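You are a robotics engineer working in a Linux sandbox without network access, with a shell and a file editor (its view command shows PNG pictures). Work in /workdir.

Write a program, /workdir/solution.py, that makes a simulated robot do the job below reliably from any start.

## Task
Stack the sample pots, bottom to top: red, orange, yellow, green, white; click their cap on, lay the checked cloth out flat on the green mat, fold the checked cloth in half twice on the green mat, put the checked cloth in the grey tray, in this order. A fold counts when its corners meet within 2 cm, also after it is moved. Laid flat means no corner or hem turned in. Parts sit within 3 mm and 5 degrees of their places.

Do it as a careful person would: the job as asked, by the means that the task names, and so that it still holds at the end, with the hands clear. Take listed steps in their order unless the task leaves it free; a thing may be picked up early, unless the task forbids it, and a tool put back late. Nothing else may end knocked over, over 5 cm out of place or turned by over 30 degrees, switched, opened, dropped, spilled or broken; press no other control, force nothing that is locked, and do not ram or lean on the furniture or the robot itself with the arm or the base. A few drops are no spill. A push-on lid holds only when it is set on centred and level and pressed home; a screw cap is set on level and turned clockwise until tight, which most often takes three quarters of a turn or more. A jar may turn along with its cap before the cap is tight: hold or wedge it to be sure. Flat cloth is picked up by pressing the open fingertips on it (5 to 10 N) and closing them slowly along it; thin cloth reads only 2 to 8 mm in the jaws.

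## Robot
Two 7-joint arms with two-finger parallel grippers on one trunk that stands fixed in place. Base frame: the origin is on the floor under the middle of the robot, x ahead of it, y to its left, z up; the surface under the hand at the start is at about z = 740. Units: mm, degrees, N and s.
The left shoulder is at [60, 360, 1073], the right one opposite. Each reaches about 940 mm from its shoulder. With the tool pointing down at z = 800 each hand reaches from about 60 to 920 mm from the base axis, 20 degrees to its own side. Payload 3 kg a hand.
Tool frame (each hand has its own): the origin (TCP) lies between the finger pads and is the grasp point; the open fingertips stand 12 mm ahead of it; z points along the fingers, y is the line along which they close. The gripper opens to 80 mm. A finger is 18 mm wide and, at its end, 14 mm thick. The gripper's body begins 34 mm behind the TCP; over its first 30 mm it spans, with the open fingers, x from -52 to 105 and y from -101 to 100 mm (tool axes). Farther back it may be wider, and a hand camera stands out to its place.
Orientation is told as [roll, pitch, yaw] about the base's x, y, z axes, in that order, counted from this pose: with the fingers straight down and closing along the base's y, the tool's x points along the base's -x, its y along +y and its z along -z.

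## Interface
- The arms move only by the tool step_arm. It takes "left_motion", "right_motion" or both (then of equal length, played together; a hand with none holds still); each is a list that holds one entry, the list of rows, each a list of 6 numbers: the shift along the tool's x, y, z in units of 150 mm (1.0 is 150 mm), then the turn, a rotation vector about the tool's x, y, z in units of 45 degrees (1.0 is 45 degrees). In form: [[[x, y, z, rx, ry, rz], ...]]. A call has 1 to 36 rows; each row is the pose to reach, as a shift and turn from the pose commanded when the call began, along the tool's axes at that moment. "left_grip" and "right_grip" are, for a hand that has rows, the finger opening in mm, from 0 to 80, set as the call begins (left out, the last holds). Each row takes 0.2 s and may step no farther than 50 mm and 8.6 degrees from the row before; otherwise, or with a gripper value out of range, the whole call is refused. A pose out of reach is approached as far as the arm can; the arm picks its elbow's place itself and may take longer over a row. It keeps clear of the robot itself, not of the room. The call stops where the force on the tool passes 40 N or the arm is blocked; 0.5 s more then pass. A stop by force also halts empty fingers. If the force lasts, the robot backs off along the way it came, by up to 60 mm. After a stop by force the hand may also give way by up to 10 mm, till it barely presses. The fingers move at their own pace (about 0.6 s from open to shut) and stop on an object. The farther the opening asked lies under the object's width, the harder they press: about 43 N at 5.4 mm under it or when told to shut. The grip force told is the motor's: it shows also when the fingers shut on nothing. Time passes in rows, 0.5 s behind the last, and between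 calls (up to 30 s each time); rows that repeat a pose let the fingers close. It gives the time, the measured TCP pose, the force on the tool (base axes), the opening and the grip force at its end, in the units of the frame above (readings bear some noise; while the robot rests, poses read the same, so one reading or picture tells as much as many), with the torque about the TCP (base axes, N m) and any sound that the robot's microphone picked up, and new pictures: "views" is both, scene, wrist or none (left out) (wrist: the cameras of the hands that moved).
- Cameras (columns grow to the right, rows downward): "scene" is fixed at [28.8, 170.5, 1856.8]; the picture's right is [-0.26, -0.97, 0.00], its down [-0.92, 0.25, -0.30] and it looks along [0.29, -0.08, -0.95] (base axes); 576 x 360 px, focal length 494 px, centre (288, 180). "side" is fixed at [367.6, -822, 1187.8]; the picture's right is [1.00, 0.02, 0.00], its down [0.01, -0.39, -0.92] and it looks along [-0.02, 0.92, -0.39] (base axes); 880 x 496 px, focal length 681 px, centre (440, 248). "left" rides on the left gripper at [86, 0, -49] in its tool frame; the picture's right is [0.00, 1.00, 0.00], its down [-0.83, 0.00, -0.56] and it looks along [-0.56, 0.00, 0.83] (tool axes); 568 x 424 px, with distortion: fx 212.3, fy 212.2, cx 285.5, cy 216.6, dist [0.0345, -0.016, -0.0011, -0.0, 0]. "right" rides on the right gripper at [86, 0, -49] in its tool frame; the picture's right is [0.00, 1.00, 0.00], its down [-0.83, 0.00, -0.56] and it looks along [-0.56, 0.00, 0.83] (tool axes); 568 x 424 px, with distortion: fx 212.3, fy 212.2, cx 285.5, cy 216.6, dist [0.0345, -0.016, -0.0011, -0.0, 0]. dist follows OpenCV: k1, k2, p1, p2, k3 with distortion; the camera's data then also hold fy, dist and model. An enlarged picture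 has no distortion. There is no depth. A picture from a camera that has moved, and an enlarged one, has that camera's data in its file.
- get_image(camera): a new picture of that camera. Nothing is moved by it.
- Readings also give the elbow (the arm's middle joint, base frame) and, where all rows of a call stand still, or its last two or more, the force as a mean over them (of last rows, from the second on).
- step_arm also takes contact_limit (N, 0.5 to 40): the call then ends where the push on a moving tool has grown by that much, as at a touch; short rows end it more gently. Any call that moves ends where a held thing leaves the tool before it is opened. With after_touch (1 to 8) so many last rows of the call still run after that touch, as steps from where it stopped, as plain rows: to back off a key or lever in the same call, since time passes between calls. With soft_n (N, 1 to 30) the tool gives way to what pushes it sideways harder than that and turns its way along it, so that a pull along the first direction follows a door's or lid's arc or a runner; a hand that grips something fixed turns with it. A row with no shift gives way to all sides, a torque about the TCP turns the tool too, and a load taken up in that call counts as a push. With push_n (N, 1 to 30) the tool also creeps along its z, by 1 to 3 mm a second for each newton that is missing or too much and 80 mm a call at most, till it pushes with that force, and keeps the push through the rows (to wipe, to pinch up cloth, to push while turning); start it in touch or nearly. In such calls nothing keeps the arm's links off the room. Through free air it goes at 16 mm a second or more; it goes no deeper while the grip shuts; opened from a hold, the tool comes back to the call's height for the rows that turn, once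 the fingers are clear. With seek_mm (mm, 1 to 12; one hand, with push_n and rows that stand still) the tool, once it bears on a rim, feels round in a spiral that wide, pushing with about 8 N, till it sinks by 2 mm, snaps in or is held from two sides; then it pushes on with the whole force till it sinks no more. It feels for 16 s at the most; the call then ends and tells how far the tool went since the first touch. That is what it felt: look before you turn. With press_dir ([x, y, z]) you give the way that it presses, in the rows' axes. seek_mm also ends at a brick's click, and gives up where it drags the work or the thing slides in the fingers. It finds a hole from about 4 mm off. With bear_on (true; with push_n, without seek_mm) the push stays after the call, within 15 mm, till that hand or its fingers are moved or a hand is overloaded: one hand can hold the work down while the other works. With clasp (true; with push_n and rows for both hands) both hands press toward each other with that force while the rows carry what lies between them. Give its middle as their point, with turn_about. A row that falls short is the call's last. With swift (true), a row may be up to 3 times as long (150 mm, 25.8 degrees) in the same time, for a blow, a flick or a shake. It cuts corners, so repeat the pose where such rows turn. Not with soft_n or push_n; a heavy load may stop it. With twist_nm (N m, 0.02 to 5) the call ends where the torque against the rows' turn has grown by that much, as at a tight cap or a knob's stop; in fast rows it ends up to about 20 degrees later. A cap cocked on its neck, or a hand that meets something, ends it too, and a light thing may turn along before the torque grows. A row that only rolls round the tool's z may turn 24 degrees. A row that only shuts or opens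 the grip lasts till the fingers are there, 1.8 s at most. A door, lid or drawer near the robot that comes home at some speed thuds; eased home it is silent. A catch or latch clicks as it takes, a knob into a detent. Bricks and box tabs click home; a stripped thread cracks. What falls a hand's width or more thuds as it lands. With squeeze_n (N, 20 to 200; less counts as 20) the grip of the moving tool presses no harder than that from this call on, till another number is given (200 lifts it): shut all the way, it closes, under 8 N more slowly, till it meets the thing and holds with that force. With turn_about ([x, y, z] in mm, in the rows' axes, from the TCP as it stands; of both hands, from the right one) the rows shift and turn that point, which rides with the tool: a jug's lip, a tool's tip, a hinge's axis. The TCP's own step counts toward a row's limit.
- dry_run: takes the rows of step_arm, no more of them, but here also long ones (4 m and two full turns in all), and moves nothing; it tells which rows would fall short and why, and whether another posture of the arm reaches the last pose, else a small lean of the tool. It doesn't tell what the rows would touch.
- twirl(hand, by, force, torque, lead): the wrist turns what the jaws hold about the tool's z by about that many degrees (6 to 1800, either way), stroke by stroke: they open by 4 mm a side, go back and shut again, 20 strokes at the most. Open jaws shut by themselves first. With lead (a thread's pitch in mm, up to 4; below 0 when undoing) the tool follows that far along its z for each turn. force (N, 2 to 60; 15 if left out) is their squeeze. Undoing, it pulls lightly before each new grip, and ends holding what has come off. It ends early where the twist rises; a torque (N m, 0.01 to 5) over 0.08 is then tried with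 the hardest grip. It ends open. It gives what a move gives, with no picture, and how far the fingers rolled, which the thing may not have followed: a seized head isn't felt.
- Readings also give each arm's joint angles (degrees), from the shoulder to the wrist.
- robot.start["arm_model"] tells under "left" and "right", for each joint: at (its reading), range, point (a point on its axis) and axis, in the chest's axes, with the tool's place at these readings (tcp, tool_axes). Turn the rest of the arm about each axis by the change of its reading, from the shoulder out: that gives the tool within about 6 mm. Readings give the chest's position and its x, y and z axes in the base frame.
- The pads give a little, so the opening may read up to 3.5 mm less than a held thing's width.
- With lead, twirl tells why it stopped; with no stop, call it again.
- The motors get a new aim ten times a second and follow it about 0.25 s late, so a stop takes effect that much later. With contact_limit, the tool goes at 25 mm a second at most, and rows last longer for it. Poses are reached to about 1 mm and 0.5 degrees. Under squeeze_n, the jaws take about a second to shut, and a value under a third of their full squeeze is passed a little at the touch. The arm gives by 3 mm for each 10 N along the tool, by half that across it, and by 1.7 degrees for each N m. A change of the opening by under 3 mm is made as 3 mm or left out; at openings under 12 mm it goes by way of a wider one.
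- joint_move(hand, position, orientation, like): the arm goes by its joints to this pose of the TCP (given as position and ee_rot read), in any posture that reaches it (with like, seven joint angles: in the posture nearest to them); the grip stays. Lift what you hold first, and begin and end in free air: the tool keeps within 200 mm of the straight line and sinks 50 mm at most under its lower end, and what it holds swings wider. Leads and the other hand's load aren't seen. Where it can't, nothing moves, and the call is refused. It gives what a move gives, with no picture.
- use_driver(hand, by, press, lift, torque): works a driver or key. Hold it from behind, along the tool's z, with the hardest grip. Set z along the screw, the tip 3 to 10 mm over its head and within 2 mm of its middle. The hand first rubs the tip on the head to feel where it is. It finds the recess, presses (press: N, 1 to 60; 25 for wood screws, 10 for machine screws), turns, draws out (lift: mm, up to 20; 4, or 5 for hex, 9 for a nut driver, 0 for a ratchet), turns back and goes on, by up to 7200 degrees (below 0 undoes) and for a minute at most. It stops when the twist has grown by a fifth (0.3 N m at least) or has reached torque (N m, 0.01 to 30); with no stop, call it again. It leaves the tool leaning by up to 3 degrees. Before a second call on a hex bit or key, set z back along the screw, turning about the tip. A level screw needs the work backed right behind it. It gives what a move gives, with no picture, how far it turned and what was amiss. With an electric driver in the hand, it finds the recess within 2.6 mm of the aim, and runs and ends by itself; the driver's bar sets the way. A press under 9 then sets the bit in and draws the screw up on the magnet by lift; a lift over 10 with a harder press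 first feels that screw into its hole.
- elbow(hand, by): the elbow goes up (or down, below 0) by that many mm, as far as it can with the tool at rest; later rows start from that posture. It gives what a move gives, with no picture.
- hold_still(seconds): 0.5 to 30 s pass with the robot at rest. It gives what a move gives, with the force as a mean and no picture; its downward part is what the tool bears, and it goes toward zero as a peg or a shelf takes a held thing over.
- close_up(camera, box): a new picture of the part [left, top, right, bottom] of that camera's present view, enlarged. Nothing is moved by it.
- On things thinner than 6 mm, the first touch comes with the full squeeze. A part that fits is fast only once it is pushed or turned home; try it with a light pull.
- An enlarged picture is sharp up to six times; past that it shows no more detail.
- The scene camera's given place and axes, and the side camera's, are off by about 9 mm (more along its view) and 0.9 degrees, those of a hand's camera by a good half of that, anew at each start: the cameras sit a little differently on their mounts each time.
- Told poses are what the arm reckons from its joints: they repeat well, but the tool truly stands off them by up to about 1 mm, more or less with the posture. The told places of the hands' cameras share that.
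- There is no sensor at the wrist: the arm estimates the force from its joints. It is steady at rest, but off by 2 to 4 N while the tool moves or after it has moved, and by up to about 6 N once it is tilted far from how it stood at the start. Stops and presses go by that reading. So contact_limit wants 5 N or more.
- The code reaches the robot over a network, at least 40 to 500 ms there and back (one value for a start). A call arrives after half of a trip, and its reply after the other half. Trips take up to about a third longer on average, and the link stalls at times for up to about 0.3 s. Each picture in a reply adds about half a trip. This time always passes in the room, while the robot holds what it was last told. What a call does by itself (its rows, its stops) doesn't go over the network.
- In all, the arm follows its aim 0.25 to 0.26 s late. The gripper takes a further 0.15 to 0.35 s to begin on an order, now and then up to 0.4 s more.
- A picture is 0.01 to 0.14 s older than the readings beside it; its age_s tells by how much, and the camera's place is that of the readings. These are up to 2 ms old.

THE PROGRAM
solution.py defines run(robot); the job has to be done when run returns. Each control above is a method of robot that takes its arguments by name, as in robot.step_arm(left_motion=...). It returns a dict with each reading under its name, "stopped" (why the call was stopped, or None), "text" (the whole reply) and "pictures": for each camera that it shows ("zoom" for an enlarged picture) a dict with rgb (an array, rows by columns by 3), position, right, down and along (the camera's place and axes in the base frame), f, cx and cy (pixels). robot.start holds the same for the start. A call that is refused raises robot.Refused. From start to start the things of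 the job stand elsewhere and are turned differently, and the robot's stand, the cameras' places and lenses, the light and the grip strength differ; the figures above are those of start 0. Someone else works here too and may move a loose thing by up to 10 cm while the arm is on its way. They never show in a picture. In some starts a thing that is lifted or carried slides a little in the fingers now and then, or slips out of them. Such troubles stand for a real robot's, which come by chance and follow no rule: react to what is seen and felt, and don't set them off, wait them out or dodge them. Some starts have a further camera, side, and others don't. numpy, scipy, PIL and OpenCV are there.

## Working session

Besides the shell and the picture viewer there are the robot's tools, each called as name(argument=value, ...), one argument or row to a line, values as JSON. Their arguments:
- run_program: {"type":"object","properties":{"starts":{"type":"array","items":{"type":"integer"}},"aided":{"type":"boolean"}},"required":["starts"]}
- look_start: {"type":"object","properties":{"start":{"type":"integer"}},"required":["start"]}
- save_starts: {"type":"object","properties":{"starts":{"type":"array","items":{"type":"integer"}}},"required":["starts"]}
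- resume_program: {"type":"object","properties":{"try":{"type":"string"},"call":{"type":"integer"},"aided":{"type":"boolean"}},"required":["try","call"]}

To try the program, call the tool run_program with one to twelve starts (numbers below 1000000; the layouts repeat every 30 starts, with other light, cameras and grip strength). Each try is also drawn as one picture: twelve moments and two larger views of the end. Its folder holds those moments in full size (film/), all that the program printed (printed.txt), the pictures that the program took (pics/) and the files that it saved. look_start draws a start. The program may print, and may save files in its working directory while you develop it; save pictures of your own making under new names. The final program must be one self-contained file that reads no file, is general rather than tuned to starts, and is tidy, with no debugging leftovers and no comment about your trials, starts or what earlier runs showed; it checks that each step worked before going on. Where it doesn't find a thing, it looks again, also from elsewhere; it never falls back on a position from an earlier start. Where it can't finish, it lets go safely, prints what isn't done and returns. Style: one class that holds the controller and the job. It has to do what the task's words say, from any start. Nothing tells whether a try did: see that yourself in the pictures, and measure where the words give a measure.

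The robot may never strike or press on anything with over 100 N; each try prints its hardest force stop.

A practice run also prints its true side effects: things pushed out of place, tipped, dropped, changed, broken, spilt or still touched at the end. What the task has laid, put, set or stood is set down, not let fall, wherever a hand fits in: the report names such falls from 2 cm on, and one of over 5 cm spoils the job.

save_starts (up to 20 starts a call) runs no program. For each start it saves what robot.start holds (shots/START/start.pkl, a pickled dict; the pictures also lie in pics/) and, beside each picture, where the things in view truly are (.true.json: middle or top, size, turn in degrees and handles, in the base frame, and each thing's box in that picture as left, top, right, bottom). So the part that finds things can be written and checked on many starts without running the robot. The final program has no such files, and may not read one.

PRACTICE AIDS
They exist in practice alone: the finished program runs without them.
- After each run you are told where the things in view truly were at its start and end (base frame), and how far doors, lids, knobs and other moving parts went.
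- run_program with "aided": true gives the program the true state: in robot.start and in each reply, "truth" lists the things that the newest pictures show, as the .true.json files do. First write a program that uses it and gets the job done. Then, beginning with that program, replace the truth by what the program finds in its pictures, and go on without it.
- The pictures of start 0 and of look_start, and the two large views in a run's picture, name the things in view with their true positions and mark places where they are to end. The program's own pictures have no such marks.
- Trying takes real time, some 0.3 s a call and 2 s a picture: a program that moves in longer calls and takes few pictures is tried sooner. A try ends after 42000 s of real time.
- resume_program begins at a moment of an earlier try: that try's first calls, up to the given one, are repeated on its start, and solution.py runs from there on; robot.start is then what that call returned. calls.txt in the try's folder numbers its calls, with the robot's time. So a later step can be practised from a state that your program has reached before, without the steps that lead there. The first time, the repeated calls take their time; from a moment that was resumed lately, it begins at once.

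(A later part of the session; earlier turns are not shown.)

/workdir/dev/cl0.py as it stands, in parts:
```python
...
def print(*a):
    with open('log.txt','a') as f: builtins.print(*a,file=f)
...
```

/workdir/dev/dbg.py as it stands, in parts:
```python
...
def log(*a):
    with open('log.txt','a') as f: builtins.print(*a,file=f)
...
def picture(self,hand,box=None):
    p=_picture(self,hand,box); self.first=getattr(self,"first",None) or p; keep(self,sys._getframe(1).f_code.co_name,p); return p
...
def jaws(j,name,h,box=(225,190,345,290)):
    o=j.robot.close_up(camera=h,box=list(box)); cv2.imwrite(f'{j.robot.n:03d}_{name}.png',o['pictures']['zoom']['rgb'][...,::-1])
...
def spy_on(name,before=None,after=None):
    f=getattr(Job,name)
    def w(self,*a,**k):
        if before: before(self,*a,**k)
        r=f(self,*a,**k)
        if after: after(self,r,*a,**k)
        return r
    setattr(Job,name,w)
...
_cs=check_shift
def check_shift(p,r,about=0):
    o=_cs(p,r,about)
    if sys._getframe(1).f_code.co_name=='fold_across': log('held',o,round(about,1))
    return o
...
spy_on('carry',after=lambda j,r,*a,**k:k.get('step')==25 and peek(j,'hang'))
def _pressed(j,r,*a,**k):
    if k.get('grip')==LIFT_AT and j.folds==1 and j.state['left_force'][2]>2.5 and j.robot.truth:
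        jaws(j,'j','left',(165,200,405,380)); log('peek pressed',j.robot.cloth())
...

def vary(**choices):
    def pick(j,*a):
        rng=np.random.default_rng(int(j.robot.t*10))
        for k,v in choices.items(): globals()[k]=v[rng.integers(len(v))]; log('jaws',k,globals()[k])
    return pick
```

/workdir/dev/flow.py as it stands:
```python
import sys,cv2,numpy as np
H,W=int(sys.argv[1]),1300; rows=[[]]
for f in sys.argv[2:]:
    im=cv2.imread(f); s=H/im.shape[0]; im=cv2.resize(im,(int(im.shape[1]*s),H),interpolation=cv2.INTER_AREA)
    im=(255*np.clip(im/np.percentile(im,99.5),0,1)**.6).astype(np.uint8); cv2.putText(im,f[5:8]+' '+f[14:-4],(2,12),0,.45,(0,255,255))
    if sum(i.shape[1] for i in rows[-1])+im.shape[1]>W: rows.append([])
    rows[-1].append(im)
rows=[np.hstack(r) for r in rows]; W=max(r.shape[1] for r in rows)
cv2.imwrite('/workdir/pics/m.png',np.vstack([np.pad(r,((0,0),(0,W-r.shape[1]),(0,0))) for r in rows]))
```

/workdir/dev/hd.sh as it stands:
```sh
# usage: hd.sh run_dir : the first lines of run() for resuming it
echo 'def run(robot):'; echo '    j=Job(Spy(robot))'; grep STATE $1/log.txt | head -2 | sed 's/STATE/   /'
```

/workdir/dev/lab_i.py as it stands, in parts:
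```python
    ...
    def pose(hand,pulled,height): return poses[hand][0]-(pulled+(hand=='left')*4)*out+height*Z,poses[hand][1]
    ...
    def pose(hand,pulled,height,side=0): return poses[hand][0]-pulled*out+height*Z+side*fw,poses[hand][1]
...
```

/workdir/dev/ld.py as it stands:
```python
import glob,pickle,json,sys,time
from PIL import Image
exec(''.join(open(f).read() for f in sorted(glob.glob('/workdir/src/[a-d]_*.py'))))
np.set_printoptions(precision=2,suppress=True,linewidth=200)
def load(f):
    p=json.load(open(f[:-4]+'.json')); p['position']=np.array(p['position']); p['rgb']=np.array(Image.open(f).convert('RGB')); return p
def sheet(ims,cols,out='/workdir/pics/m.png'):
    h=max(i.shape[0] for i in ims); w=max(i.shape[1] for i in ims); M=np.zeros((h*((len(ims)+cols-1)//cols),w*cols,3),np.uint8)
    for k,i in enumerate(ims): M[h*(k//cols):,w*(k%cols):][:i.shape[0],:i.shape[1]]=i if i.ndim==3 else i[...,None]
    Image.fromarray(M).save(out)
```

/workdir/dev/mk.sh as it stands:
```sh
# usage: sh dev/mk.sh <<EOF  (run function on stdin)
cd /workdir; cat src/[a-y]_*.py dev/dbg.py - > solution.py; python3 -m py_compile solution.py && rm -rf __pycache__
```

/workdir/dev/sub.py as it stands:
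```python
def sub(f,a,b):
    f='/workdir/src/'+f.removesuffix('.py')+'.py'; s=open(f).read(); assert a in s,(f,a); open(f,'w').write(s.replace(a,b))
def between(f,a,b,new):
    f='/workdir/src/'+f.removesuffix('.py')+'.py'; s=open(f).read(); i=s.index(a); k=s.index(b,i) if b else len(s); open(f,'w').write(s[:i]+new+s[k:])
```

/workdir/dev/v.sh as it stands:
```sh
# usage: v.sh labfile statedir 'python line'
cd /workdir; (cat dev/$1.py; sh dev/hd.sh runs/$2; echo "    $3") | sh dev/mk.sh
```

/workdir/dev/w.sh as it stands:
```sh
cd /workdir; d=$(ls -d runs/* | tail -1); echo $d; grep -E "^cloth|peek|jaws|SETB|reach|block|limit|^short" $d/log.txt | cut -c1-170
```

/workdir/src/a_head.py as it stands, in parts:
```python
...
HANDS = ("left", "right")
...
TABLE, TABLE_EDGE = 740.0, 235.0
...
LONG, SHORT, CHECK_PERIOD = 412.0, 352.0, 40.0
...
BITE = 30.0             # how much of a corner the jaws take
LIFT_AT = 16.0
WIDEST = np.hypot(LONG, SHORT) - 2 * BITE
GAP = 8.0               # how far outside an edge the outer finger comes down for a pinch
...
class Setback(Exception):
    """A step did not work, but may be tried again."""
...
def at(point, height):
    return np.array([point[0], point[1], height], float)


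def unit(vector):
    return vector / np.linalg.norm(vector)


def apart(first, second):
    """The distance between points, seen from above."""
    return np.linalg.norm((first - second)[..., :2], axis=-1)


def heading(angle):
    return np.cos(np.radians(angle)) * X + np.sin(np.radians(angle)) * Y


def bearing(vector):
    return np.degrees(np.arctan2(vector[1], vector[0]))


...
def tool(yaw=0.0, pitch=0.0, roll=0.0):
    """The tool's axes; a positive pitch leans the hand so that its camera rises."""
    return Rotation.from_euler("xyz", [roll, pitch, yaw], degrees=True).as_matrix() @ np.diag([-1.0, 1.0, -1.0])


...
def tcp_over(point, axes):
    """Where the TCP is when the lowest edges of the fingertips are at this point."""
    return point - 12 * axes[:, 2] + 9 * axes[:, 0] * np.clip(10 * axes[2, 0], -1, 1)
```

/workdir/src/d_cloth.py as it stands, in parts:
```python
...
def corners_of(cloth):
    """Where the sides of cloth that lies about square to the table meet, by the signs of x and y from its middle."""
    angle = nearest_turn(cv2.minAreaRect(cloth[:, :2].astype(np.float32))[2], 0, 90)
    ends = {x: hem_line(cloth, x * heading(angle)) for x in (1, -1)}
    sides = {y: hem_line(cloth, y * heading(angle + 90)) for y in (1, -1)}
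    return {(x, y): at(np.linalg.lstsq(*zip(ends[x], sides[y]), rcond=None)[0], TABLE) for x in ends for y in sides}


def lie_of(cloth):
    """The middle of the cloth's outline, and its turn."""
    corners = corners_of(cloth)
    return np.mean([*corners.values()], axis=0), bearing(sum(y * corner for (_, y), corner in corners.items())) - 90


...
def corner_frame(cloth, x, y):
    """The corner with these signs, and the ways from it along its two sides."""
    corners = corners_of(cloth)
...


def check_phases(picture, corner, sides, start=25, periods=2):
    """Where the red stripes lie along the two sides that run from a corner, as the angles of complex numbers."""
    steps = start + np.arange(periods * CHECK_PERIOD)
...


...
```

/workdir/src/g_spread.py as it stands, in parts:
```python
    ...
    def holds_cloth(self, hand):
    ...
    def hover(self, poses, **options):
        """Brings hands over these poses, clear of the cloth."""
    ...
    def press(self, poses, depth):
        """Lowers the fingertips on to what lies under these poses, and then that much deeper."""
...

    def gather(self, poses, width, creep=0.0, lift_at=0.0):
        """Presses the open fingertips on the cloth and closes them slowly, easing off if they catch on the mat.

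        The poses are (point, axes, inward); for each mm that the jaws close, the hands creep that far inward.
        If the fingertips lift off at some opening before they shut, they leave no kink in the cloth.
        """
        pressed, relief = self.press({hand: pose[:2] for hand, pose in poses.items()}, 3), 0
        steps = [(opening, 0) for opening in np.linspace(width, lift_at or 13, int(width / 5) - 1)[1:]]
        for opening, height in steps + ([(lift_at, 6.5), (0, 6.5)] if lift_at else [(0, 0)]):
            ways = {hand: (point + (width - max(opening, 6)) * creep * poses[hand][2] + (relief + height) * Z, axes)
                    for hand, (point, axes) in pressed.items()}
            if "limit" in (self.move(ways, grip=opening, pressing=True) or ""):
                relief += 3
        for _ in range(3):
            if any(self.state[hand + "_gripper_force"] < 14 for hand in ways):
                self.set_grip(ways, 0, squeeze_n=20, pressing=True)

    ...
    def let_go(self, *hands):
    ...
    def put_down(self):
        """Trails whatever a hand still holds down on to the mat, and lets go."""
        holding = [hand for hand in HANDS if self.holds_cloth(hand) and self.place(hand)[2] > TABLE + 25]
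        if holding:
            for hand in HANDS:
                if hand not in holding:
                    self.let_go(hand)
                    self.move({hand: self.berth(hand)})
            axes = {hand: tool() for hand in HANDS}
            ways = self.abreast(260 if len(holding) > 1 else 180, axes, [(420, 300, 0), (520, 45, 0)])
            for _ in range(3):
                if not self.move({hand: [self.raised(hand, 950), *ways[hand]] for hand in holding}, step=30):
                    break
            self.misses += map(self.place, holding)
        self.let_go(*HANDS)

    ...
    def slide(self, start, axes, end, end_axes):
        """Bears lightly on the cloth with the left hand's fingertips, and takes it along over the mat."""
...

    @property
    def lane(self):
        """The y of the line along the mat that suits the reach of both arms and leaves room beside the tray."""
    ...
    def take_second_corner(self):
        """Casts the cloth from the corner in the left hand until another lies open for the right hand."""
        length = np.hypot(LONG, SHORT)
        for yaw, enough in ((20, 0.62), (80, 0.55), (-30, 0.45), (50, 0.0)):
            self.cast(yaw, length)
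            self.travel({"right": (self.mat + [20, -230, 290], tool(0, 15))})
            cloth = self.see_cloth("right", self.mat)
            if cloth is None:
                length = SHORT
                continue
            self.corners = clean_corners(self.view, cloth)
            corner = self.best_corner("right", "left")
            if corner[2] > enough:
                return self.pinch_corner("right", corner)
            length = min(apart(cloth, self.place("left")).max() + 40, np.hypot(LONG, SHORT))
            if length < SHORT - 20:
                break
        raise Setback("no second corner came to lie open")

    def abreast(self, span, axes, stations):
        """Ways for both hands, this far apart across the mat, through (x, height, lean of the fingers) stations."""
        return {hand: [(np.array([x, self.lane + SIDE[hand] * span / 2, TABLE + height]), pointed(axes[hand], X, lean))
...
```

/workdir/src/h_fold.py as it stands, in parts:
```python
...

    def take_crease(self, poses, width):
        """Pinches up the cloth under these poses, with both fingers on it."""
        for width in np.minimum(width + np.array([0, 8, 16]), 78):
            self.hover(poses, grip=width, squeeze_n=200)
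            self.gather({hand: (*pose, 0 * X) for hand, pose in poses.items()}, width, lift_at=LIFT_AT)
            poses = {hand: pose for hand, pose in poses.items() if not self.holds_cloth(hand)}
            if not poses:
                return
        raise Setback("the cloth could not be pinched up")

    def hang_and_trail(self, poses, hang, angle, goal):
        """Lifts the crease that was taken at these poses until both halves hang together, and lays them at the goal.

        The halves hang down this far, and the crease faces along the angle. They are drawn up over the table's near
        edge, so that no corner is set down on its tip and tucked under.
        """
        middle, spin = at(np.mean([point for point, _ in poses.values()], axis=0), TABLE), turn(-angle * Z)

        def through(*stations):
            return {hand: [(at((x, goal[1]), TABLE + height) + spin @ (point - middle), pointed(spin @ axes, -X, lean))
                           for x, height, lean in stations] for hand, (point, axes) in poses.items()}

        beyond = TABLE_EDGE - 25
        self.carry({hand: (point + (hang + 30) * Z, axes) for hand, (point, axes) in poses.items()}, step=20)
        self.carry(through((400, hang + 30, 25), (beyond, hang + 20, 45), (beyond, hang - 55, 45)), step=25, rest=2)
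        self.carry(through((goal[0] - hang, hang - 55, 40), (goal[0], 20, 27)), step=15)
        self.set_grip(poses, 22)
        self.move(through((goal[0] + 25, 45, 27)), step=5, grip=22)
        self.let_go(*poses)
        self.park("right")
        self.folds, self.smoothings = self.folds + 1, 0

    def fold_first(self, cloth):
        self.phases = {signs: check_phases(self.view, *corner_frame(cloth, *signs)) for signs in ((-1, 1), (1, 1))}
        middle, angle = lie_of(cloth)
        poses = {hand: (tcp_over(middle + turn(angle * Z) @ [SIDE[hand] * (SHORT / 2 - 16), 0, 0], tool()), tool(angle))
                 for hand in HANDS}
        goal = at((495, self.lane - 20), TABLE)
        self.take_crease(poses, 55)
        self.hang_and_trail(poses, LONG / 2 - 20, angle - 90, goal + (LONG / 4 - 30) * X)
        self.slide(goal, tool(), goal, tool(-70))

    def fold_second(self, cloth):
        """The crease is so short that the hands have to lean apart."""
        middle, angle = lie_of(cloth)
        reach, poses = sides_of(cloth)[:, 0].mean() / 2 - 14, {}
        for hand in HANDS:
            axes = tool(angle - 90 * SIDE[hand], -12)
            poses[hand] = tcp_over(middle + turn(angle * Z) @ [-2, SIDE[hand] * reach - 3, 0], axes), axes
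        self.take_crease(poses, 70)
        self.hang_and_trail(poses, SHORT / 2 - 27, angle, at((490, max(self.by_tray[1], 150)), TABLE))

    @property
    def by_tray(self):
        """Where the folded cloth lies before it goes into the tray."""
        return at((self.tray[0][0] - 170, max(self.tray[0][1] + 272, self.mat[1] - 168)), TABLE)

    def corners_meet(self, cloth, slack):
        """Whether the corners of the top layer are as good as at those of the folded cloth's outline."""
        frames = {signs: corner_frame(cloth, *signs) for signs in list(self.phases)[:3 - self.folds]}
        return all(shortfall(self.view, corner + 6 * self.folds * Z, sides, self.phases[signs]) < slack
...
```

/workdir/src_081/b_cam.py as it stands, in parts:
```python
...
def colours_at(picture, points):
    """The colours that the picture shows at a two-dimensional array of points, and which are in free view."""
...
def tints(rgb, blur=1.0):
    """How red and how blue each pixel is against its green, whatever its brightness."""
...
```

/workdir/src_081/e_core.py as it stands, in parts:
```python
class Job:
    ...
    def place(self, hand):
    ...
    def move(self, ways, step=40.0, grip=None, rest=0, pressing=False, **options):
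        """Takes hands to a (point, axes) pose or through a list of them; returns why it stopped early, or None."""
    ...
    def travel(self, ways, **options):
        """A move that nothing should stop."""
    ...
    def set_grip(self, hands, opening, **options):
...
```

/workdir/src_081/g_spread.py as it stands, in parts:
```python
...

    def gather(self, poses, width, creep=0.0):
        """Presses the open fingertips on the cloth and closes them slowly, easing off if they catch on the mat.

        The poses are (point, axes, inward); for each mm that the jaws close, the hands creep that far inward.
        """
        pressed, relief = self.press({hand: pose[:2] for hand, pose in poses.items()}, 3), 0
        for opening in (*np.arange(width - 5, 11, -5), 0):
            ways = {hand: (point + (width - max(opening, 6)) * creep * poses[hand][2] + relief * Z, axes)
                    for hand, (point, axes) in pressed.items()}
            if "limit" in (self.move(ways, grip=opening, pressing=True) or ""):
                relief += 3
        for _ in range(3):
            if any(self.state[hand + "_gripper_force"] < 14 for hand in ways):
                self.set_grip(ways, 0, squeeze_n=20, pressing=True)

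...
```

```bash
cd /workdir && cat > dev/pt.py <<'EOF'
import sys,re,numpy as np
C=lambda m:np.array(eval(re.search(r'\[\[.*\]\]',m).group(0)),float)
M=lambda b:int(np.linalg.norm((b[:,None]-b)[...,:2],axis=-1).max())
for d in sys.argv[1:]:
    try: L=open(d+'/log.txt').read().split('\n')
    except: continue
    for i,l in enumerate(L):
        if l.startswith('DO put_in_tray'):
            try:
                a=C(next(m for m in L[i::-1] if m.startswith('cloth'))); e=next(k for k in range(i,len(L)) if L[k].startswith('intray'))
                o=np.argsort(a[:,2]); seq=[C(m)[o] for m in L[i:e+1] if m.startswith(('cloth','intray'))]; a=a[o]; b=seq[-1]
                print(d[5:8],d[-3:],'m',M(a),[M(s) for s in seq[:-1]],(a-a.mean(0)).T.round().astype(int).tolist(),'->',(b-b.mean(0)).T.round().astype(int).tolist(),L[e+1][:12])
            except Exception as x: pass
EOF
python3 dev/pt.py runs/0[4-9]*
```

```text
053 t77 m 11 [27] [[-2, -1, 3, 1], [4, -6, 0, 2], [-8, 2, 3, 4]] -> [[-2, -6, 2, 4], [10, -16, 0, 6], [-8, -4, 4, 8]] DONE 482.9
060 t90 m 11 [18] [[-3, -3, 5, 1], [0, 2, 4, -6], [-7, 0, 1, 5]] -> [[-8, 0, 4, 2], [5, 1, 4, -10], [-8, 0, 2, 6]] DONE 868.8
060 t91 m 20 [20] [[-2, 2, 2, -2], [0, 2, 8, -12], [-10, 0, 4, 8]] -> [[-7, 3, 6, -2], [4, 2, 6, -12], [-9, 1, 2, 6]] DONE 619.4
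060 t98 m 11 [21] [[2, -1, 0, 0], [0, 6, 0, -6], [-3, 0, 1, 3]] -> [[-4, -5, 4, 5], [3, 8, 0, -11], [-1, 3, -2, 1]] DONE 1115.2
061 102 m 5 [7] [[3, -1, -1, -1], [0, -2, 2, 0], [-3, -1, 0, 5]] -> [[-2, -3, 2, 3], [0, 0, 2, -4], [-2, 0, 0, 4]] DONE 949.8
061 104 m 21 [18] [[-2, -10, 6, 6], [4, 1, -12, 6], [-4, -2, 0, 5]] -> [[-4, -6, 4, 6], [5, 3, -12, 5], [-3, -3, -1, 6]] DONE 859.9
061 109 m 14 [12] [[4, -8, 6, -2], [-2, 4, -3, 1], [-4, -2, 2, 4]] -> [[-1, -5, 6, 0], [2, 3, -3, -2], [-4, -2, 1, 6]] DO take_from
061 121 m 19 [15] [[4, 4, -4, -4], [1, -10, 7, 3], [-3, -1, 1, 4]] -> [[0, 3, -1, -1], [2, -9, 6, 2], [-3, -3, 2, 4]] DONE 874.6
061 122 m 14 [16] [[-4, 0, 4, 1], [2, 3, 5, -9], [-3, -3, 2, 5]] -> [[0, -4, 4, 1], [0, 6, 4, -10], [0, -6, 1, 4]] DONE 688.2
061 127 m 8 [10] [[4, 0, -1, -4], [-1, 1, 3, -2], [-3, -1, 0, 3]] -> [[-3, -4, 4, 4], [0, 2, 3, -5], [-2, 0, 0, 2]] DONE 1040.9
063 123 m 28 [26, 27] [[-8, 16, -6, -2], [6, -10, -7, 12], [-6, -2, 2, 6]] -> [[-10, 12, -3, 0], [6, -10, -8, 12], [2, -10, -1, 8]] DONE 1246.3
064 129 m 8 [8, 8] [[1, 2, -3, -1], [-4, 4, 2, 0], [-5, -1, 0, 7]] -> [[-3, -1, 0, 3], [-2, 4, 2, -4], [-7, 0, 1, 6]] shortfall 13
071 136 m 22 [22, 22] [[-10, 0, 12, -2], [-2, 5, 2, -5], [-3, -3, -3, 10]] -> [[-9, -1, 7, 3], [-6, 7, 10, -11], [-2, -3, -5, 10]] 
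081 150 m 9 [9, 11] [[-4, 5, -2, 1], [-2, -1, 2, 1], [-4, -4, 0, 8]] -> [[-3, 4, -3, 2], [-1, 7, -1, -4], [-5, -5, -1, 10]] shortfall 9.
081 153 m 32 [32, 29] [[17, -15, -3, 2], [-5, -6, 5, 6], [-5, -1, 1, 6]] -> [[9, -13, 1, 3], [10, -10, 6, -8], [1, -5, 3, 2]] shortfall 27
081 159 m 17 [18, 34] [[8, -1, -7, -1], [6, 4, -2, -7], [-7, 0, 1, 6]] -> [[7, -1, -7, 0], [18, 10, -13, -16], [-6, 0, 0, 6]] DO take_from
```

```bash
cd /workdir && cp -r src src_096 && python3 - <<'EOF'
exec(open('dev/sub.py').read())
between('h_fold','    def take_crease','    def hang_and_trail','''    def take_crease(self, poses, width):
        """Gathers the cloth under these poses into a ridge, and eases the jaws to free what is caught under the tips."""
        for _ in range(3):
            self.hover(poses, grip=width, squeeze_n=200)
            self.gather({hand: (*pose, 0 * X) for hand, pose in poses.items()}, width)
            self.move({hand: (point + 6 * Z, axes) for hand, (point, axes) in poses.items()}, squeeze_n=200)
            for hand in poses:
                self.set_grip([hand], self.opening(hand) + 4)
                self.set_grip([hand], 0, rest=3)
            poses = {hand: pose for hand, pose in poses.items() if not self.holds_cloth(hand)}
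            if not poses:
                return
        raise Setback("the cloth could not be pinched up")

    def catch_ridge(self, poses, spot, across):
        """Draws the right hand's ridge across the cloth, and closes the left hand on it where it rises at this spot.

        Pressing there would gather the upper layer alone. Returns how far the cloth was drawn.
        """
        def shifted(hand, shift):
            return poses[hand][0] + shift, poses[hand][1]

        def flanks(picture, middle):
            return np.array([stripe_phase(picture, middle + 62 * way + 5 * Z, -way) for way in (along, -along)])

        along = np.cross(across, Z)
        flat, drawn_in = flanks(self.view, spot), np.zeros(2)
        self.travel({"left": [shifted("left", 60 * Z), shifted("left", 12 * Z)]}, grip=44, squeeze_n=200)
        for pull in range(6, 70, 7):
            shift = -pull * across
            self.travel({"left": shifted("left", shift + 12 * Z), "right": shifted("right", shift + (22 + pull / 3) * Z)},
                        step=6)
            drawn_in = check_shift(flanks(self.picture("left"), spot + shift), flat, drawn_in)
            if drawn_in.sum() > 20:
                self.travel({"left": shifted("left", shift + np.diff(drawn_in) / 2 * along + 5 * Z)}, grip=30, rest=1)
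                for opening in (14, 0):
                    self.set_grip(["left"], opening, rest=3)
                if self.opening("left") > TWO_LAYERS:
                    return shift
                self.set_grip(["left"], 44)
        raise Setback("the ridge did not reach the left hand")

''')
between('h_fold','    def fold_first','    @property\n    def by_tray','''    def fold_first(self, cloth):
        """The near hem may be wavy, so its middle is told by the stripe that runs to it from the far hem's middle."""
        self.phases = {signs: check_phases(self.view, *corner_frame(cloth, *signs)) for signs in ((-1, 1), (1, 1))}
        corners, angle = corners_of(cloth), lie_of(cloth)[1]
        far, near = ((corners[x, 1] + corners[x, -1]) / 2 - 19 * x * heading(angle) for x in (1, -1))
        along = heading(angle + 90)
        near = near + check_shift(*(stripe_phase(self.view, spot, along) for spot in (near, far))) * along
        angle = bearing(far - near)
        poses = {hand: (tcp_over(spot, tool()), tool(angle)) for hand, spot in zip(HANDS, (far, near))}
        goal = at((495, self.lane - 20), TABLE)
        self.take_crease(poses, 55)
        self.hang_and_trail(poses, LONG / 2 - 20, angle - 90, goal + (LONG / 4 - 30) * X)
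        self.slide(goal, tool(), goal, tool(-70))

    def fold_second(self, cloth):
        """The crease is so short that the hands have to lean apart."""
        corners = corners_of(cloth)
        free, joined = ((corners[1, y] + corners[-1, y]) / 2 for y in (1, -1))
        across, angle = unit(free - joined), bearing(free - joined) - 90
        grips = {"left": (free - 16 * across, tool(angle - 90, -12)), "right": (joined + 11 * across, tool(angle + 90, -7))}
        poses = {hand: (tcp_over(*grip), grip[1]) for hand, grip in grips.items()}
        self.hover({"left": (free + 45 * across, grips["left"][1])})
        self.take_crease({"right": poses["right"]}, 52)
        shift = self.catch_ridge(poses, grips["left"][0], across)
        self.hang_and_trail({hand: (point + shift, axes) for hand, (point, axes) in poses.items()}, SHORT / 2 - 20, angle,
                            at((490, max(self.by_tray[1], 150)), TABLE))

''')
sub('d_cloth','def check_shift(','''def stripe_phase(picture, middle, along):
    """Where the red stripes lie round this point along a level direction, as the angle of a complex number."""
    steps = np.arange(CHECK_PERIOD) - CHECK_PERIOD / 2
    patch = middle + steps[:, None, None] * along + np.arange(-4, 5)[:, None] * np.cross(Z, along)
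    return tints(colours_at(picture, patch)[0])[0].mean(1) @ np.exp(2j * np.pi * steps / CHECK_PERIOD)


def check_shift(''')
sub('a_head','LIFT_AT = 16.0\n','TWO_LAYERS = 3.1        # the widest opening of jaws that hold a ridge of single cloth\n')
between('g_spread','    def gather','        for _ in range(3):\n            if any(self.state','''    def gather(self, poses, width, creep=0.0):
        """Presses the open fingertips on the cloth and closes them slowly, easing off if they catch on the mat.

        The poses are (point, axes, inward); for each mm that the jaws close, the hands creep that far inward.
        """
        pressed, relief = self.press({hand: pose[:2] for hand, pose in poses.items()}, 3), 0
        for opening in [*np.linspace(width, 13, int(width / 5) - 1)[1:], 0]:
            ways = {hand: (point + (width - max(opening, 6)) * creep * poses[hand][2] + relief * Z, axes)
                    for hand, (point, axes) in pressed.items()}
            if "limit" in (self.move(ways, grip=opening, pressing=True) or ""):
                relief += 3
''')
s=open('dev/dbg.py').read()
s=s[:s.index('def _pressed')]+s[s.index('def vary'):]
s=s.replace("=='fold_across': log('held',o,round(about,1))","in ('catch_ridge','fold_first'): log('drawn',o)")
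s+='''
spy_on('catch_ridge',lambda j,*a:jaws(j,'r','right',(165,200,405,380)),lambda j,*a:jaws(j,'l','left',(165,200,405,380)))
'''
open('dev/dbg.py','w').write(s)
EOF
cat dev/sub.py; grep -A1 -E "^#(53|54|57|84|85|88|116|117|120) " runs/096_start162/log.txt | cut -c1-190; python3 dev/pv.py 215 6 096_162:26 096_162:58 096_162:71 096_162:89 096_162:102 096_162:121 096_166:291 096_166:310 096_166:323 096_166:342 096_165:205 096_165:224; ls runs/096_start162/*see_cloth* | cut -c19-21 | tr '\n' ' '; cat dev/pv.py
```

```text
def sub(f,a,b):
    f='/workdir/src/'+f.removesuffix('.py')+'.py'; s=open(f).read(); assert a in s,(f,a); open(f,'w').write(s.replace(a,b))
def between(f,a,b,new):
    f='/workdir/src/'+f.removesuffix('.py')+'.py'; s=open(f).read(); i=s.index(a); k=s.index(b,i) if b else len(s); open(f,'w').write(s[:i]+new+s[k:])
#53 85.9 gather<pinch l[499.9 210.3 760.5] [ 1.4 24.6 44.3] F6.5 o5.4 g6 j3=18 
#54 87.3 gather<pinch l[499.7 209.9 760.6] [ 1.4 24.5 44.3] F4.9 o2.1 g19 j3=18 
DO take_second_corner
--
#57 95.9 carry<cast l[719.  490.2 800.1] [ 0.2  0.2 19.8] F-0.1 o1.9 g19 j3=8 
#58 98.1 take_second_corner<fling_by_corners r[ 518.    63.1 1029.9] [-0.2 14.8 -0.1] F0.4 o40.0 g0 j3=-12 
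--
#84 142.0 gather<pinch l[599.2 369.4 757.8] [  1.4  24.7 107.8] F9.1 o11.1 g1 j3=16 
#85 143.7 gather<pinch l[599.1 369.8 758. ] [  1.2  24.6 107.6] F8.7 o1.9 g26 j3=16 
DO take_second_corner
--
#88 152.7 carry<cast l[719.7 490.8 801. ] [-0.1 -0.2 19.8] F1.8 o1.9 g26 j3=10 
#89 155.6 take_second_corner<fling_by_corners r[ 517.8   62.6 1029.6] [-0.1 14.9  0.2] F-1.9 o40.0 g0 j3=-12 
--
#116 203.2 gather<pinch l[440.2 458.8 757.1] [-1.8 24.5 23.8] F7.6 o6.5 g11 j3=12 
#117 204.6 gather<pinch l[440.1 459.  757.3] [-1.4 24.8 24. ] F8.4 o4.6 g20 j3=12 
DO take_second_corner
--
#120 213.4 carry<cast l[719.2 490.3 799.8] [ 0.1  0.  20.1] F1.1 o2.9 g26 j3=16 
#121 216.2 take_second_corner<fling_by_corners r[ 518.4   62.  1029.3] [-0.1 15.   0.1] F-0.1 o40.0 g0 j3=-12 
026 027 059 060 070 071 090 091 101 102 122 123 133 134 154 155 166 167 186 187 197 198 217 218 228 229 248 249 259 260 279 280 300 301 322 323 343 344 373 374 405 406 exec(open('/workdir/dev/ld.py').read())
# usage: pv.py width cols run_start:n:n  raw pictures taken from call n on (-1: last)
w,cols=int(sys.argv[1]),int(sys.argv[2]); ims=[]
for a in sys.argv[3:]:
  d,*ns=a.split(':'); num=lambda f:int(f.split('/')[-1].split('_')[0])
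  fs=sorted(glob.glob('runs/'+d.replace('_','_start')+'/*.pkl'),key=num)
  for n in map(int,ns):
    f=([f for f in fs if num(f)>=n>=0]+fs[-1:])[0]
    im=pickle.load(open(f,'rb'))[0]['rgb']; s=min(w/im.shape[1],.8*w/im.shape[0]); im=cv2.resize(im,None,fx=s,fy=s,interpolation=cv2.INTER_AREA)
    cv2.putText(im,f'{d[4:]}#{num(f)}',(2,12),0,.45,(255,255,0)); ims.append(im)
sheet(ims,cols)
```

```bash
cd /workdir && python3 dev/pv.py 215 6 096_162:27:60:71:91:102:123:134:155:167:187:198:218 096_166:291:312:323:344 096_165:205:226
```

```text
(no output)
```

View /workdir/pics/m.png

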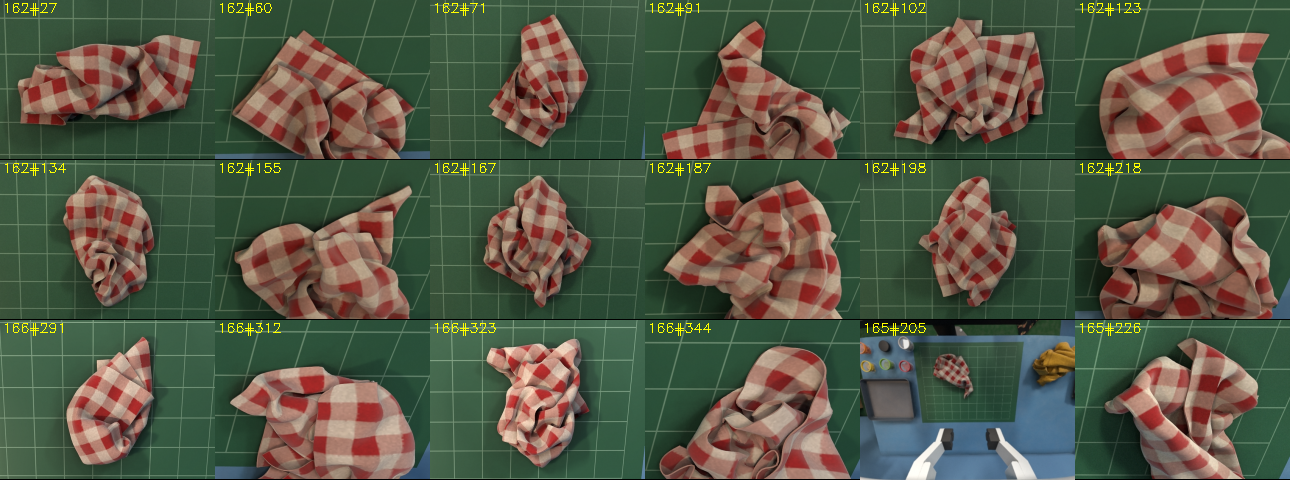

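```bash
cd /workdir && python3 - <<'EOF'
exec(open('dev/sub.py').read())
sub('g_spread','''            length = min(apart(cloth, self.place("left")).max() + 40, np.hypot(LONG, SHORT))
            if length < SHORT - 20:
                break
        raise''','''            if length < SHORT - 20:
                break
            length = np.clip(apart(cloth, self.place("left")).max() + 40, SHORT - 50, np.hypot(LONG, SHORT))
        self.misses = [self.place("left")]
        self.let_go("left")
        raise''')
sub('g_spread','[(420, 300, 0), (520, 45, 0)]','[(390, 300, 0), (560, 45, 0)]')
EOF
echo > dev/lab_n.py; sh dev/v.sh lab_n 081_start153 'globals()["LIMIT"]=420; j.smoothings=2; j.fold_cloth()'
```

```text
(no output)
```

resume_program(
  try="081_start153",
  call=104,
  aided=true,
)

```text
start 153: the program crashed; ended at 176 s after 3 calls; force stops 0; side effects: none; picture: runs/111_start153/film.png
truly, at the start (base frame, mm): red sample pot middle [405.0, -154.0, 760.0], turned -146.0 degrees; orange sample pot middle [307.0, -307.0, 760.0], turned 158.0 degrees; yellow sample pot middle [388.0, -306.0, 760.0], turned -86.0 degrees; green sample pot middle [391.0, -233.0, 760.0], turned -90.0 degrees; white sample pot middle [314.0, -147.0, 760.0], turned 46.0 degrees; black pot cap middle [312.0, -230.0, 748.0], turned 179.0 degrees; checked cloth middle [459.0, 93.0, 766.0], its own corners [[442.0, 54.0, 741.0], [490.0, -5.0, 743.0], [411.0, 75.0, 766.0], [412.0, 249.0, 741.0]], 16% lying open; green mat top [498.0, 195.0, 740.0], turned -90.0 degrees; grey tray top [573.0, -245.0, 744.0], turned -90.0 degrees; grey tray middle [573.0, -245.0, 755.0], turned -90.0 degrees
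truly, at the end (base frame, mm): red sample pot middle [405.0, -154.0, 760.0], turned -146.0 degrees; orange sample pot middle [307.0, -307.0, 760.0], turned 158.0 degrees; yellow sample pot middle [388.0, -306.0, 760.0], turned -86.0 degrees; green sample pot middle [391.0, -233.0, 760.0], turned -90.0 degrees; white sample pot middle [314.0, -147.0, 760.0], turned 46.0 degrees; black pot cap middle [312.0, -230.0, 748.0], turned 179.0 degrees; checked cloth middle [468.0, 239.0, 741.0], its own corners [[649.0, 35.0, 742.0], [295.0, 33.0, 741.0], [291.0, 439.0, 747.0], [631.0, 443.0, 750.0]], 100% lying open; green mat top [498.0, 195.0, 740.0], turned -90.0 degrees; grey tray top [573.0, -245.0, 744.0], turned -90.0 degrees; grey tray middle [573.0, -245.0, 755.0], turned -90.0 degrees
Traceback (most recent call last):
  File "solution.py", line 1440, in run
    globals()["LIMIT"]=420; j.smoothings=2; j.fold_cloth()
                                            ~~~~~~~~~~~~^^
  File "solution.py", line 1390, in w
    r=f(self,*a,**k)
  File "solution.py", line 1310, in fold_cloth
    if self.tend_cloth():
       ~~~~~~~~~~~~~~~^^
  File "solution.py", line 1390, in w
    r=f(self,*a,**k)
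  File "solution.py", line 1292, in tend_cloth
    self.fold_first(cloth)
    ~~~~~~~~~~~~~~~^^^^^^^
  File "solution.py", line 1390, in w
    r=f(self,*a,**k)
  File "solution.py", line 1191, in fold_first
    near = near + check_shift(*(stripe_phase(self.view, spot, along) for spot in (near, far))) * along
                  ~~~~~~~~~~~^^^^^^^^^^^^^^^^^^^^^^^^^^^^^^^^^^^^^^^^^^^^^^^^^^^^^^^^^^^^^^^^^
  File "solution.py", line 1420, in check_shift
    if sys._getframe(1).f_code.co_namein ('catch_ridge','fold_first'): log('drawn',o)
       ^^^^^^^^^^^^^^^^^^^^^^^^^^^^^^^^^
AttributeError: 'code' object has no attribute 'co_namein'. Did you mean: 'co_name'?
```

```bash
cd /workdir && sed -i 's/\^cloth|/^cloth|^drawn|^intray|^DO|/' dev/w.sh; sh dev/w.sh; d=$(ls -d runs/* | tail -1); python3 dev/flow.py 180 $d/*_[lr].png $(ls $d/pics/*zoom.png | tail -5)
```

```text
runs/111_start153
DO fold_cloth
cloth 1.025 [421 411 357 359] 0.996 [10, 5, 4] [[649, 35, 742], [295, 33, 741], [291, 439, 747], [631, 443, 750]] 1.0 top750 d[340, 354, 406, 408, 530, 539]
DO fold_first[ WARN:0@0.013] global loadsave.cpp:275 findDecoder imread_('runs/111_start153/*_[lr].png'): can't open/read file: check file path/integrity
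Traceback (most recent call last):
  File "/workdir/dev/flow.py", line 4, in <module>
    im=cv2.imread(f); s=H/im.shape[0]; im=cv2.resize(im,(int(im.shape[1]*s),H),interpolation=cv2.INTER_AREA)
                          ^^^^^^^^
AttributeError: 'NoneType' object has no attribute 'shape'
```

View /workdir/pics/m.png

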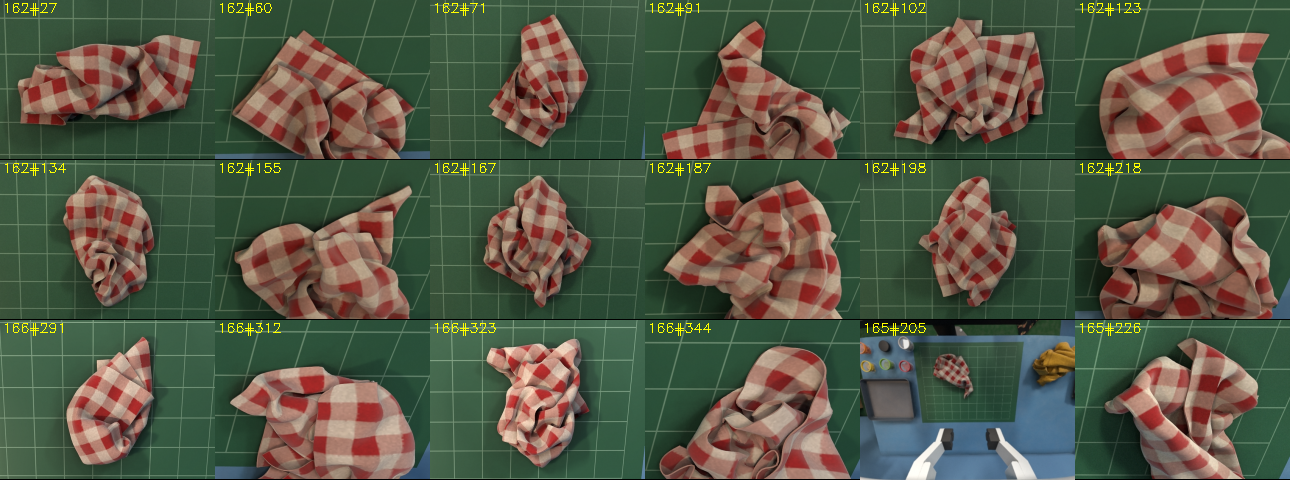

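```bash
cd /workdir && sed -i 's/co_namein/co_name in/' dev/dbg.py; sh dev/v.sh lab_n 081_start153 'globals()["LIMIT"]=420; j.smoothings=2; j.fold_cloth()'
```

```text
(no output)
```

resume_program(
  try="081_start153",
  call=104,
  aided=true,
)

```text
start 153: the program crashed; ended at 458 s after 159 calls; force stops 0; side effects: none; picture: runs/112_start153/film.png
truly, at the start (base frame, mm): red sample pot middle [405.0, -154.0, 760.0], turned -146.0 degrees; orange sample pot middle [307.0, -307.0, 760.0], turned 158.0 degrees; yellow sample pot middle [388.0, -306.0, 760.0], turned -86.0 degrees; green sample pot middle [391.0, -233.0, 760.0], turned -90.0 degrees; white sample pot middle [314.0, -147.0, 760.0], turned 46.0 degrees; black pot cap middle [312.0, -230.0, 748.0], turned 179.0 degrees; checked cloth middle [459.0, 93.0, 766.0], its own corners [[442.0, 54.0, 741.0], [490.0, -5.0, 743.0], [411.0, 75.0, 766.0], [412.0, 249.0, 741.0]], 16% lying open; green mat top [498.0, 195.0, 740.0], turned -90.0 degrees; grey tray top [573.0, -245.0, 744.0], turned -90.0 degrees; grey tray middle [573.0, -245.0, 755.0], turned -90.0 degrees
truly, at the end (base frame, mm): red sample pot middle [406.0, -158.0, 760.0], turned -150.0 degrees; orange sample pot middle [307.0, -307.0, 760.0], turned 158.0 degrees; yellow sample pot middle [388.0, -306.0, 760.0], turned -86.0 degrees; green sample pot middle [391.0, -233.0, 760.0], turned -90.0 degrees; white sample pot middle [314.0, -147.0, 760.0], turned 46.0 degrees; black pot cap middle [312.0, -230.0, 748.0], turned 179.0 degrees; checked cloth middle [553.0, 145.0, 756.0], its own corners [[459.0, 165.0, 741.0], [477.0, 182.0, 741.0], [477.0, 180.0, 743.0], [460.0, 112.0, 741.0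]], 14% lying open; green mat top [498.0, 195.0, 740.0], turned -90.0 degrees; grey tray top [573.0, -245.0, 744.0], turned -90.0 degrees; grey tray middle [573.0, -245.0, 755.0], turned -90.0 degrees; yellow t-shirt middle [391.0, 645.0, 770.0], its own corners (two of the hem, then the upper outer ends) [[314.0, 666.0, 742.0], [380.0, 616.0, 744.0], [379.0, 559.0, 741.0], [336.0, 734.0, 741.0]], the middle of its top edge [490.0, 620.0, 749.0], 17% lying open
Traceback (most recent call last):
  File "solution.py", line 1440, in run
    globals()["LIMIT"]=420; j.smoothings=2; j.fold_cloth()
                                            ~~~~~~~~~~~~^^
  File "solution.py", line 1390, in w
    r=f(self,*a,**k)
  File "solution.py", line 1310, in fold_cloth
    if self.tend_cloth():
       ~~~~~~~~~~~~~~~^^
  File "solution.py", line 1389, in w
    if before: before(self,*a,**k)
               ~~~~~~^^^^^^^^^^^^^
  File "solution.py", line 1412, in overdue
    if j.robot.t>LIMIT: raise GiveUp('practice time is over')
                        ^^^^^^^^^^^^^^^^^^^^^^^^^^^^^^^^^^^^^
<run_path>.GiveUp: practice time is over
```

```bash
cd /workdir && sh dev/w.sh; d=$(ls -d runs/* | tail -1); python3 dev/flow.py 180 $d/*_[lr].png $(ls $d/pics/*zoom.png | tail -5)
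```

```text
runs/112_start153
DO fold_cloth
cloth 1.026 [421 411 357 358] 0.996 [10, 5, 3] [[649, 35, 742], [295, 33, 741], [291, 439, 747], [631, 443, 750]] 1.0 top750 d[340, 354, 406, 408, 530, 539]
DO fold_first
drawn 2.788715918223218
jaws 2.3 2.6
peek pinched [306 236 757] [[650, 55, 742], [296, 50, 741], [290, 425, 746], [635, 424, 750]] 0.92 top761 d[345, 354, 369, 375, 504, 516]
peek hang [209  66 882] [[199, 407, 679], [202, 56, 679], [182, 54, 687], [179, 397, 696]] 0.08 top885 d[21, 28, 342, 343, 351, 353]
cloth 0.52 [211 211 360 357] 0.993 [5, 5, 3] [[611, 408, 741], [289, 262, 741], [289, 261, 747], [606, 394, 752]] 0.51 top752 d[6, 18, 343, 343, 353, 354]
shortfall 6.9
shortfall 4.6
DO fold_second
drawn [1.9 7.9]
drawn [ 4.7 11.9]
drawn [ 8.  15.7]
jaws 6.9 4.3
peek pinched [465 302 757] [[594, 380, 741], [323, 264, 741], [324, 263, 747], [590, 366, 752]] 0.44 top784 d[6, 18, 285, 286, 294, 294]
peek hang [209  64 852] [[195, 263, 693], [190, 259, 694], [185, 265, 705], [218, 254, 703]] 0.06 top864 d[6, 13, 15, 26, 29, 34]
cloth 0.27 [212 213 185 182] 0.999 [4, 3, 2] [[340, 262, 746], [339, 259, 748], [347, 262, 753], [345, 261, 741]] 0.26 top756 d[3, 7, 9, 9, 9, 12]
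shortfall 8.0
DO smooth
cloth 0.27 [211 214 185 182] 0.998 [4, 3, 3] [[340, 262, 745], [339, 259, 747], [346, 262, 752], [345, 261, 741]] 0.26 top756 d[3, 6, 8, 9, 9, 11]
shortfall 8.0
DO drag
cloth 0.27 [212 215 184 183] 0.994 [4, 3, 3] [[312, 134, 745], [311, 130, 747], [318, 134, 752], [317, 132, 741]] 0.26 top756 d[4, 6, 8, 9, 9, 11]
shortfall 7.4
DO put_in_tray
cloth 0.284 [193 257 220 224] 0.821 [35, 29, 23] [[401, 38, 745], [399, 35, 747], [407, 34, 753], [405, 35, 741]] 0.2 top847 d[4, 6, 8, 10, 10, 12]
cloth 0.412 [262 273 234 227] 0.963 [26, 19, 15] [[497, -128, 750], [494, -141, 750], [502, -144, 755], [503, -126, 745]] 0.26 top764 d[8, 9, 13, 17, 18, 20]
intray 0.214 [211 226 188 176] 0.775 [16, 11, 9] [[497, -128, 750], [494, -141, 750], [502, -144, 755], [503, -126, 745]] 0.26 top764 d[8, 9, 13, 17, 18, 20]
shortfall 21.4
DO take_from_tray
```

```bash
cd /workdir && d=runs/112_start153; awk '/DO put_in_tray/,/DO take_from/' $d/log.txt | grep -vE "gather" | cut -c1-130; python3 dev/pv.py 420 3 112_153:86 112_153:110 112_153:122; ls $d/*.pkl | tail -12 | cut -c19-30 | tr '\n' ' '; head -3 $d/calls.txt | cut -c1-100; tail -1 $d/calls.txt | cut -c1-100
```

```text
DO put_in_tray
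#101 358.3 park<put_in_tray l[ 494.3  447.4 1048.6] [-0.4  0.1 -0.1] F-1.4 o75.9 g0 j3=-10 
#102 360.4 survey<locate_tray r[ 655.2 -243.  1039.1] [ 0.1 28.1  0.1] F0.2 o79.9 g0 j3=16 
STATE j.tray=(np.array([574.2, -243.0, 770.0]),0,TRAY)
#104 364.0 hover<straddle r[473.3 -57.8 849. ] [ 2.6  0.1 41.3] F-1.1 o68.0 g0 j3=26 
edge right 4.5
#122 389.4 carry<put_in_tray r[ 467.3 -137.2  835.8] [-0.1 -0.1 42. ] F-0.4 o3.3 g24 j3=21 
#123 391.6 overview<put_in_tray l[ 558.8  197.  1128.6] [ 0.5 23.9  0.1] F-4.3 o75.9 g0 j3=5 
cloth 0.284 [193 257 220 224] 0.821 [35, 29, 23] [[401, 38, 745], [399, 35, 747], [407, 34, 753], [405, 35, 741]] 0.2 top847 d[4, 
trail 186.6 [ 467.4 -137.1  836.4]
#126 399.1 carry<put_in_tray r[ 620.5 -295.1  764. ] [-0.1  0.  41.9] F1.4 o3.3 g25 j3=11 
#127 400.1 put_in_tray<tend_cloth r[ 620.4 -295.1  764.1] [-0.1  0.  42.3] F0.8 o16.5 g0 j3=12 
#128 406.9 put_in_tray<tend_cloth r[ 634.8 -310.1  884.7] [-0.1 -0.1 42.3] F-1.0 o16.2 g0 j3=16 
#129 408.0 let_go<put_down l[ 558.6  197.2 1128.6] [ 0.3 23.9  0.1] F-2.9 o39.9 g0 j3=5 r[ 634.7 -310.   884.5] [-0.1  0.  42.3] F
#130 408.8 let_go<put_down l[ 558.6  197.3 1128.6] [ 0.3 23.9  0.1] F-3.0 o39.9 g0 j3=5 r[ 634.7 -310.   884.5] [-0.1  0.  42.3] F
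#131 411.1 park<check_tray l[ 496.2  447.5 1049.1] [0.  0.2 0. ] F-3.6 o39.9 g0 j3=-9 
#132 413.6 survey<cloth_in_tray r[ 634.8 -262.  1040.3] [ 0.1 28.   0.1] F-0.5 o79.9 g0 j3=15 
cloth 0.412 [262 273 234 227] 0.963 [26, 19, 15] [[497, -128, 750], [494, -141, 750], [502, -144, 755], [503, -126, 745]] 0.26 top
intray 0.214 [211 226 188 176] 0.775 [16, 11, 9] [[497, -128, 750], [494, -141, 750], [502, -144, 755], [503, -126, 745]] 0.26 top
shortfall 21.4
DO take_from_tray
084_see_clot 085_see_clot 091_see_clot 092_see_clot 099_see_clot 100_see_clot 103_locate_t 105_edge_shi 124_see_clot 125_see_clot 133_see_clot 134_see_clot 1 1.6 s step_arm
2 1.6 s get_image
3 3.3 s step_arm
263 457.5 s step_arm
```

View /workdir/pics/m.png

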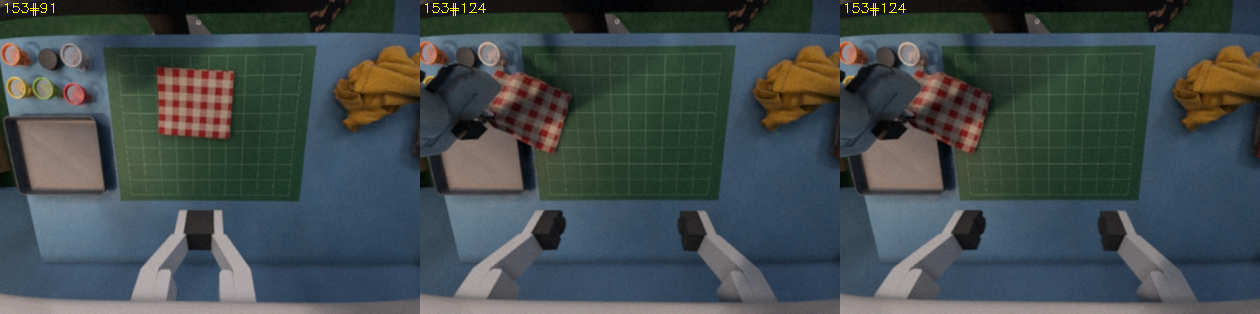

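```bash
cd /workdir && cat dev/r_var.py && sh dev/mk.sh < dev/r_var.py
```

```text
def run(robot):
    global LIMIT; LIMIT=1200
    Job(Spy(robot)).run()
```

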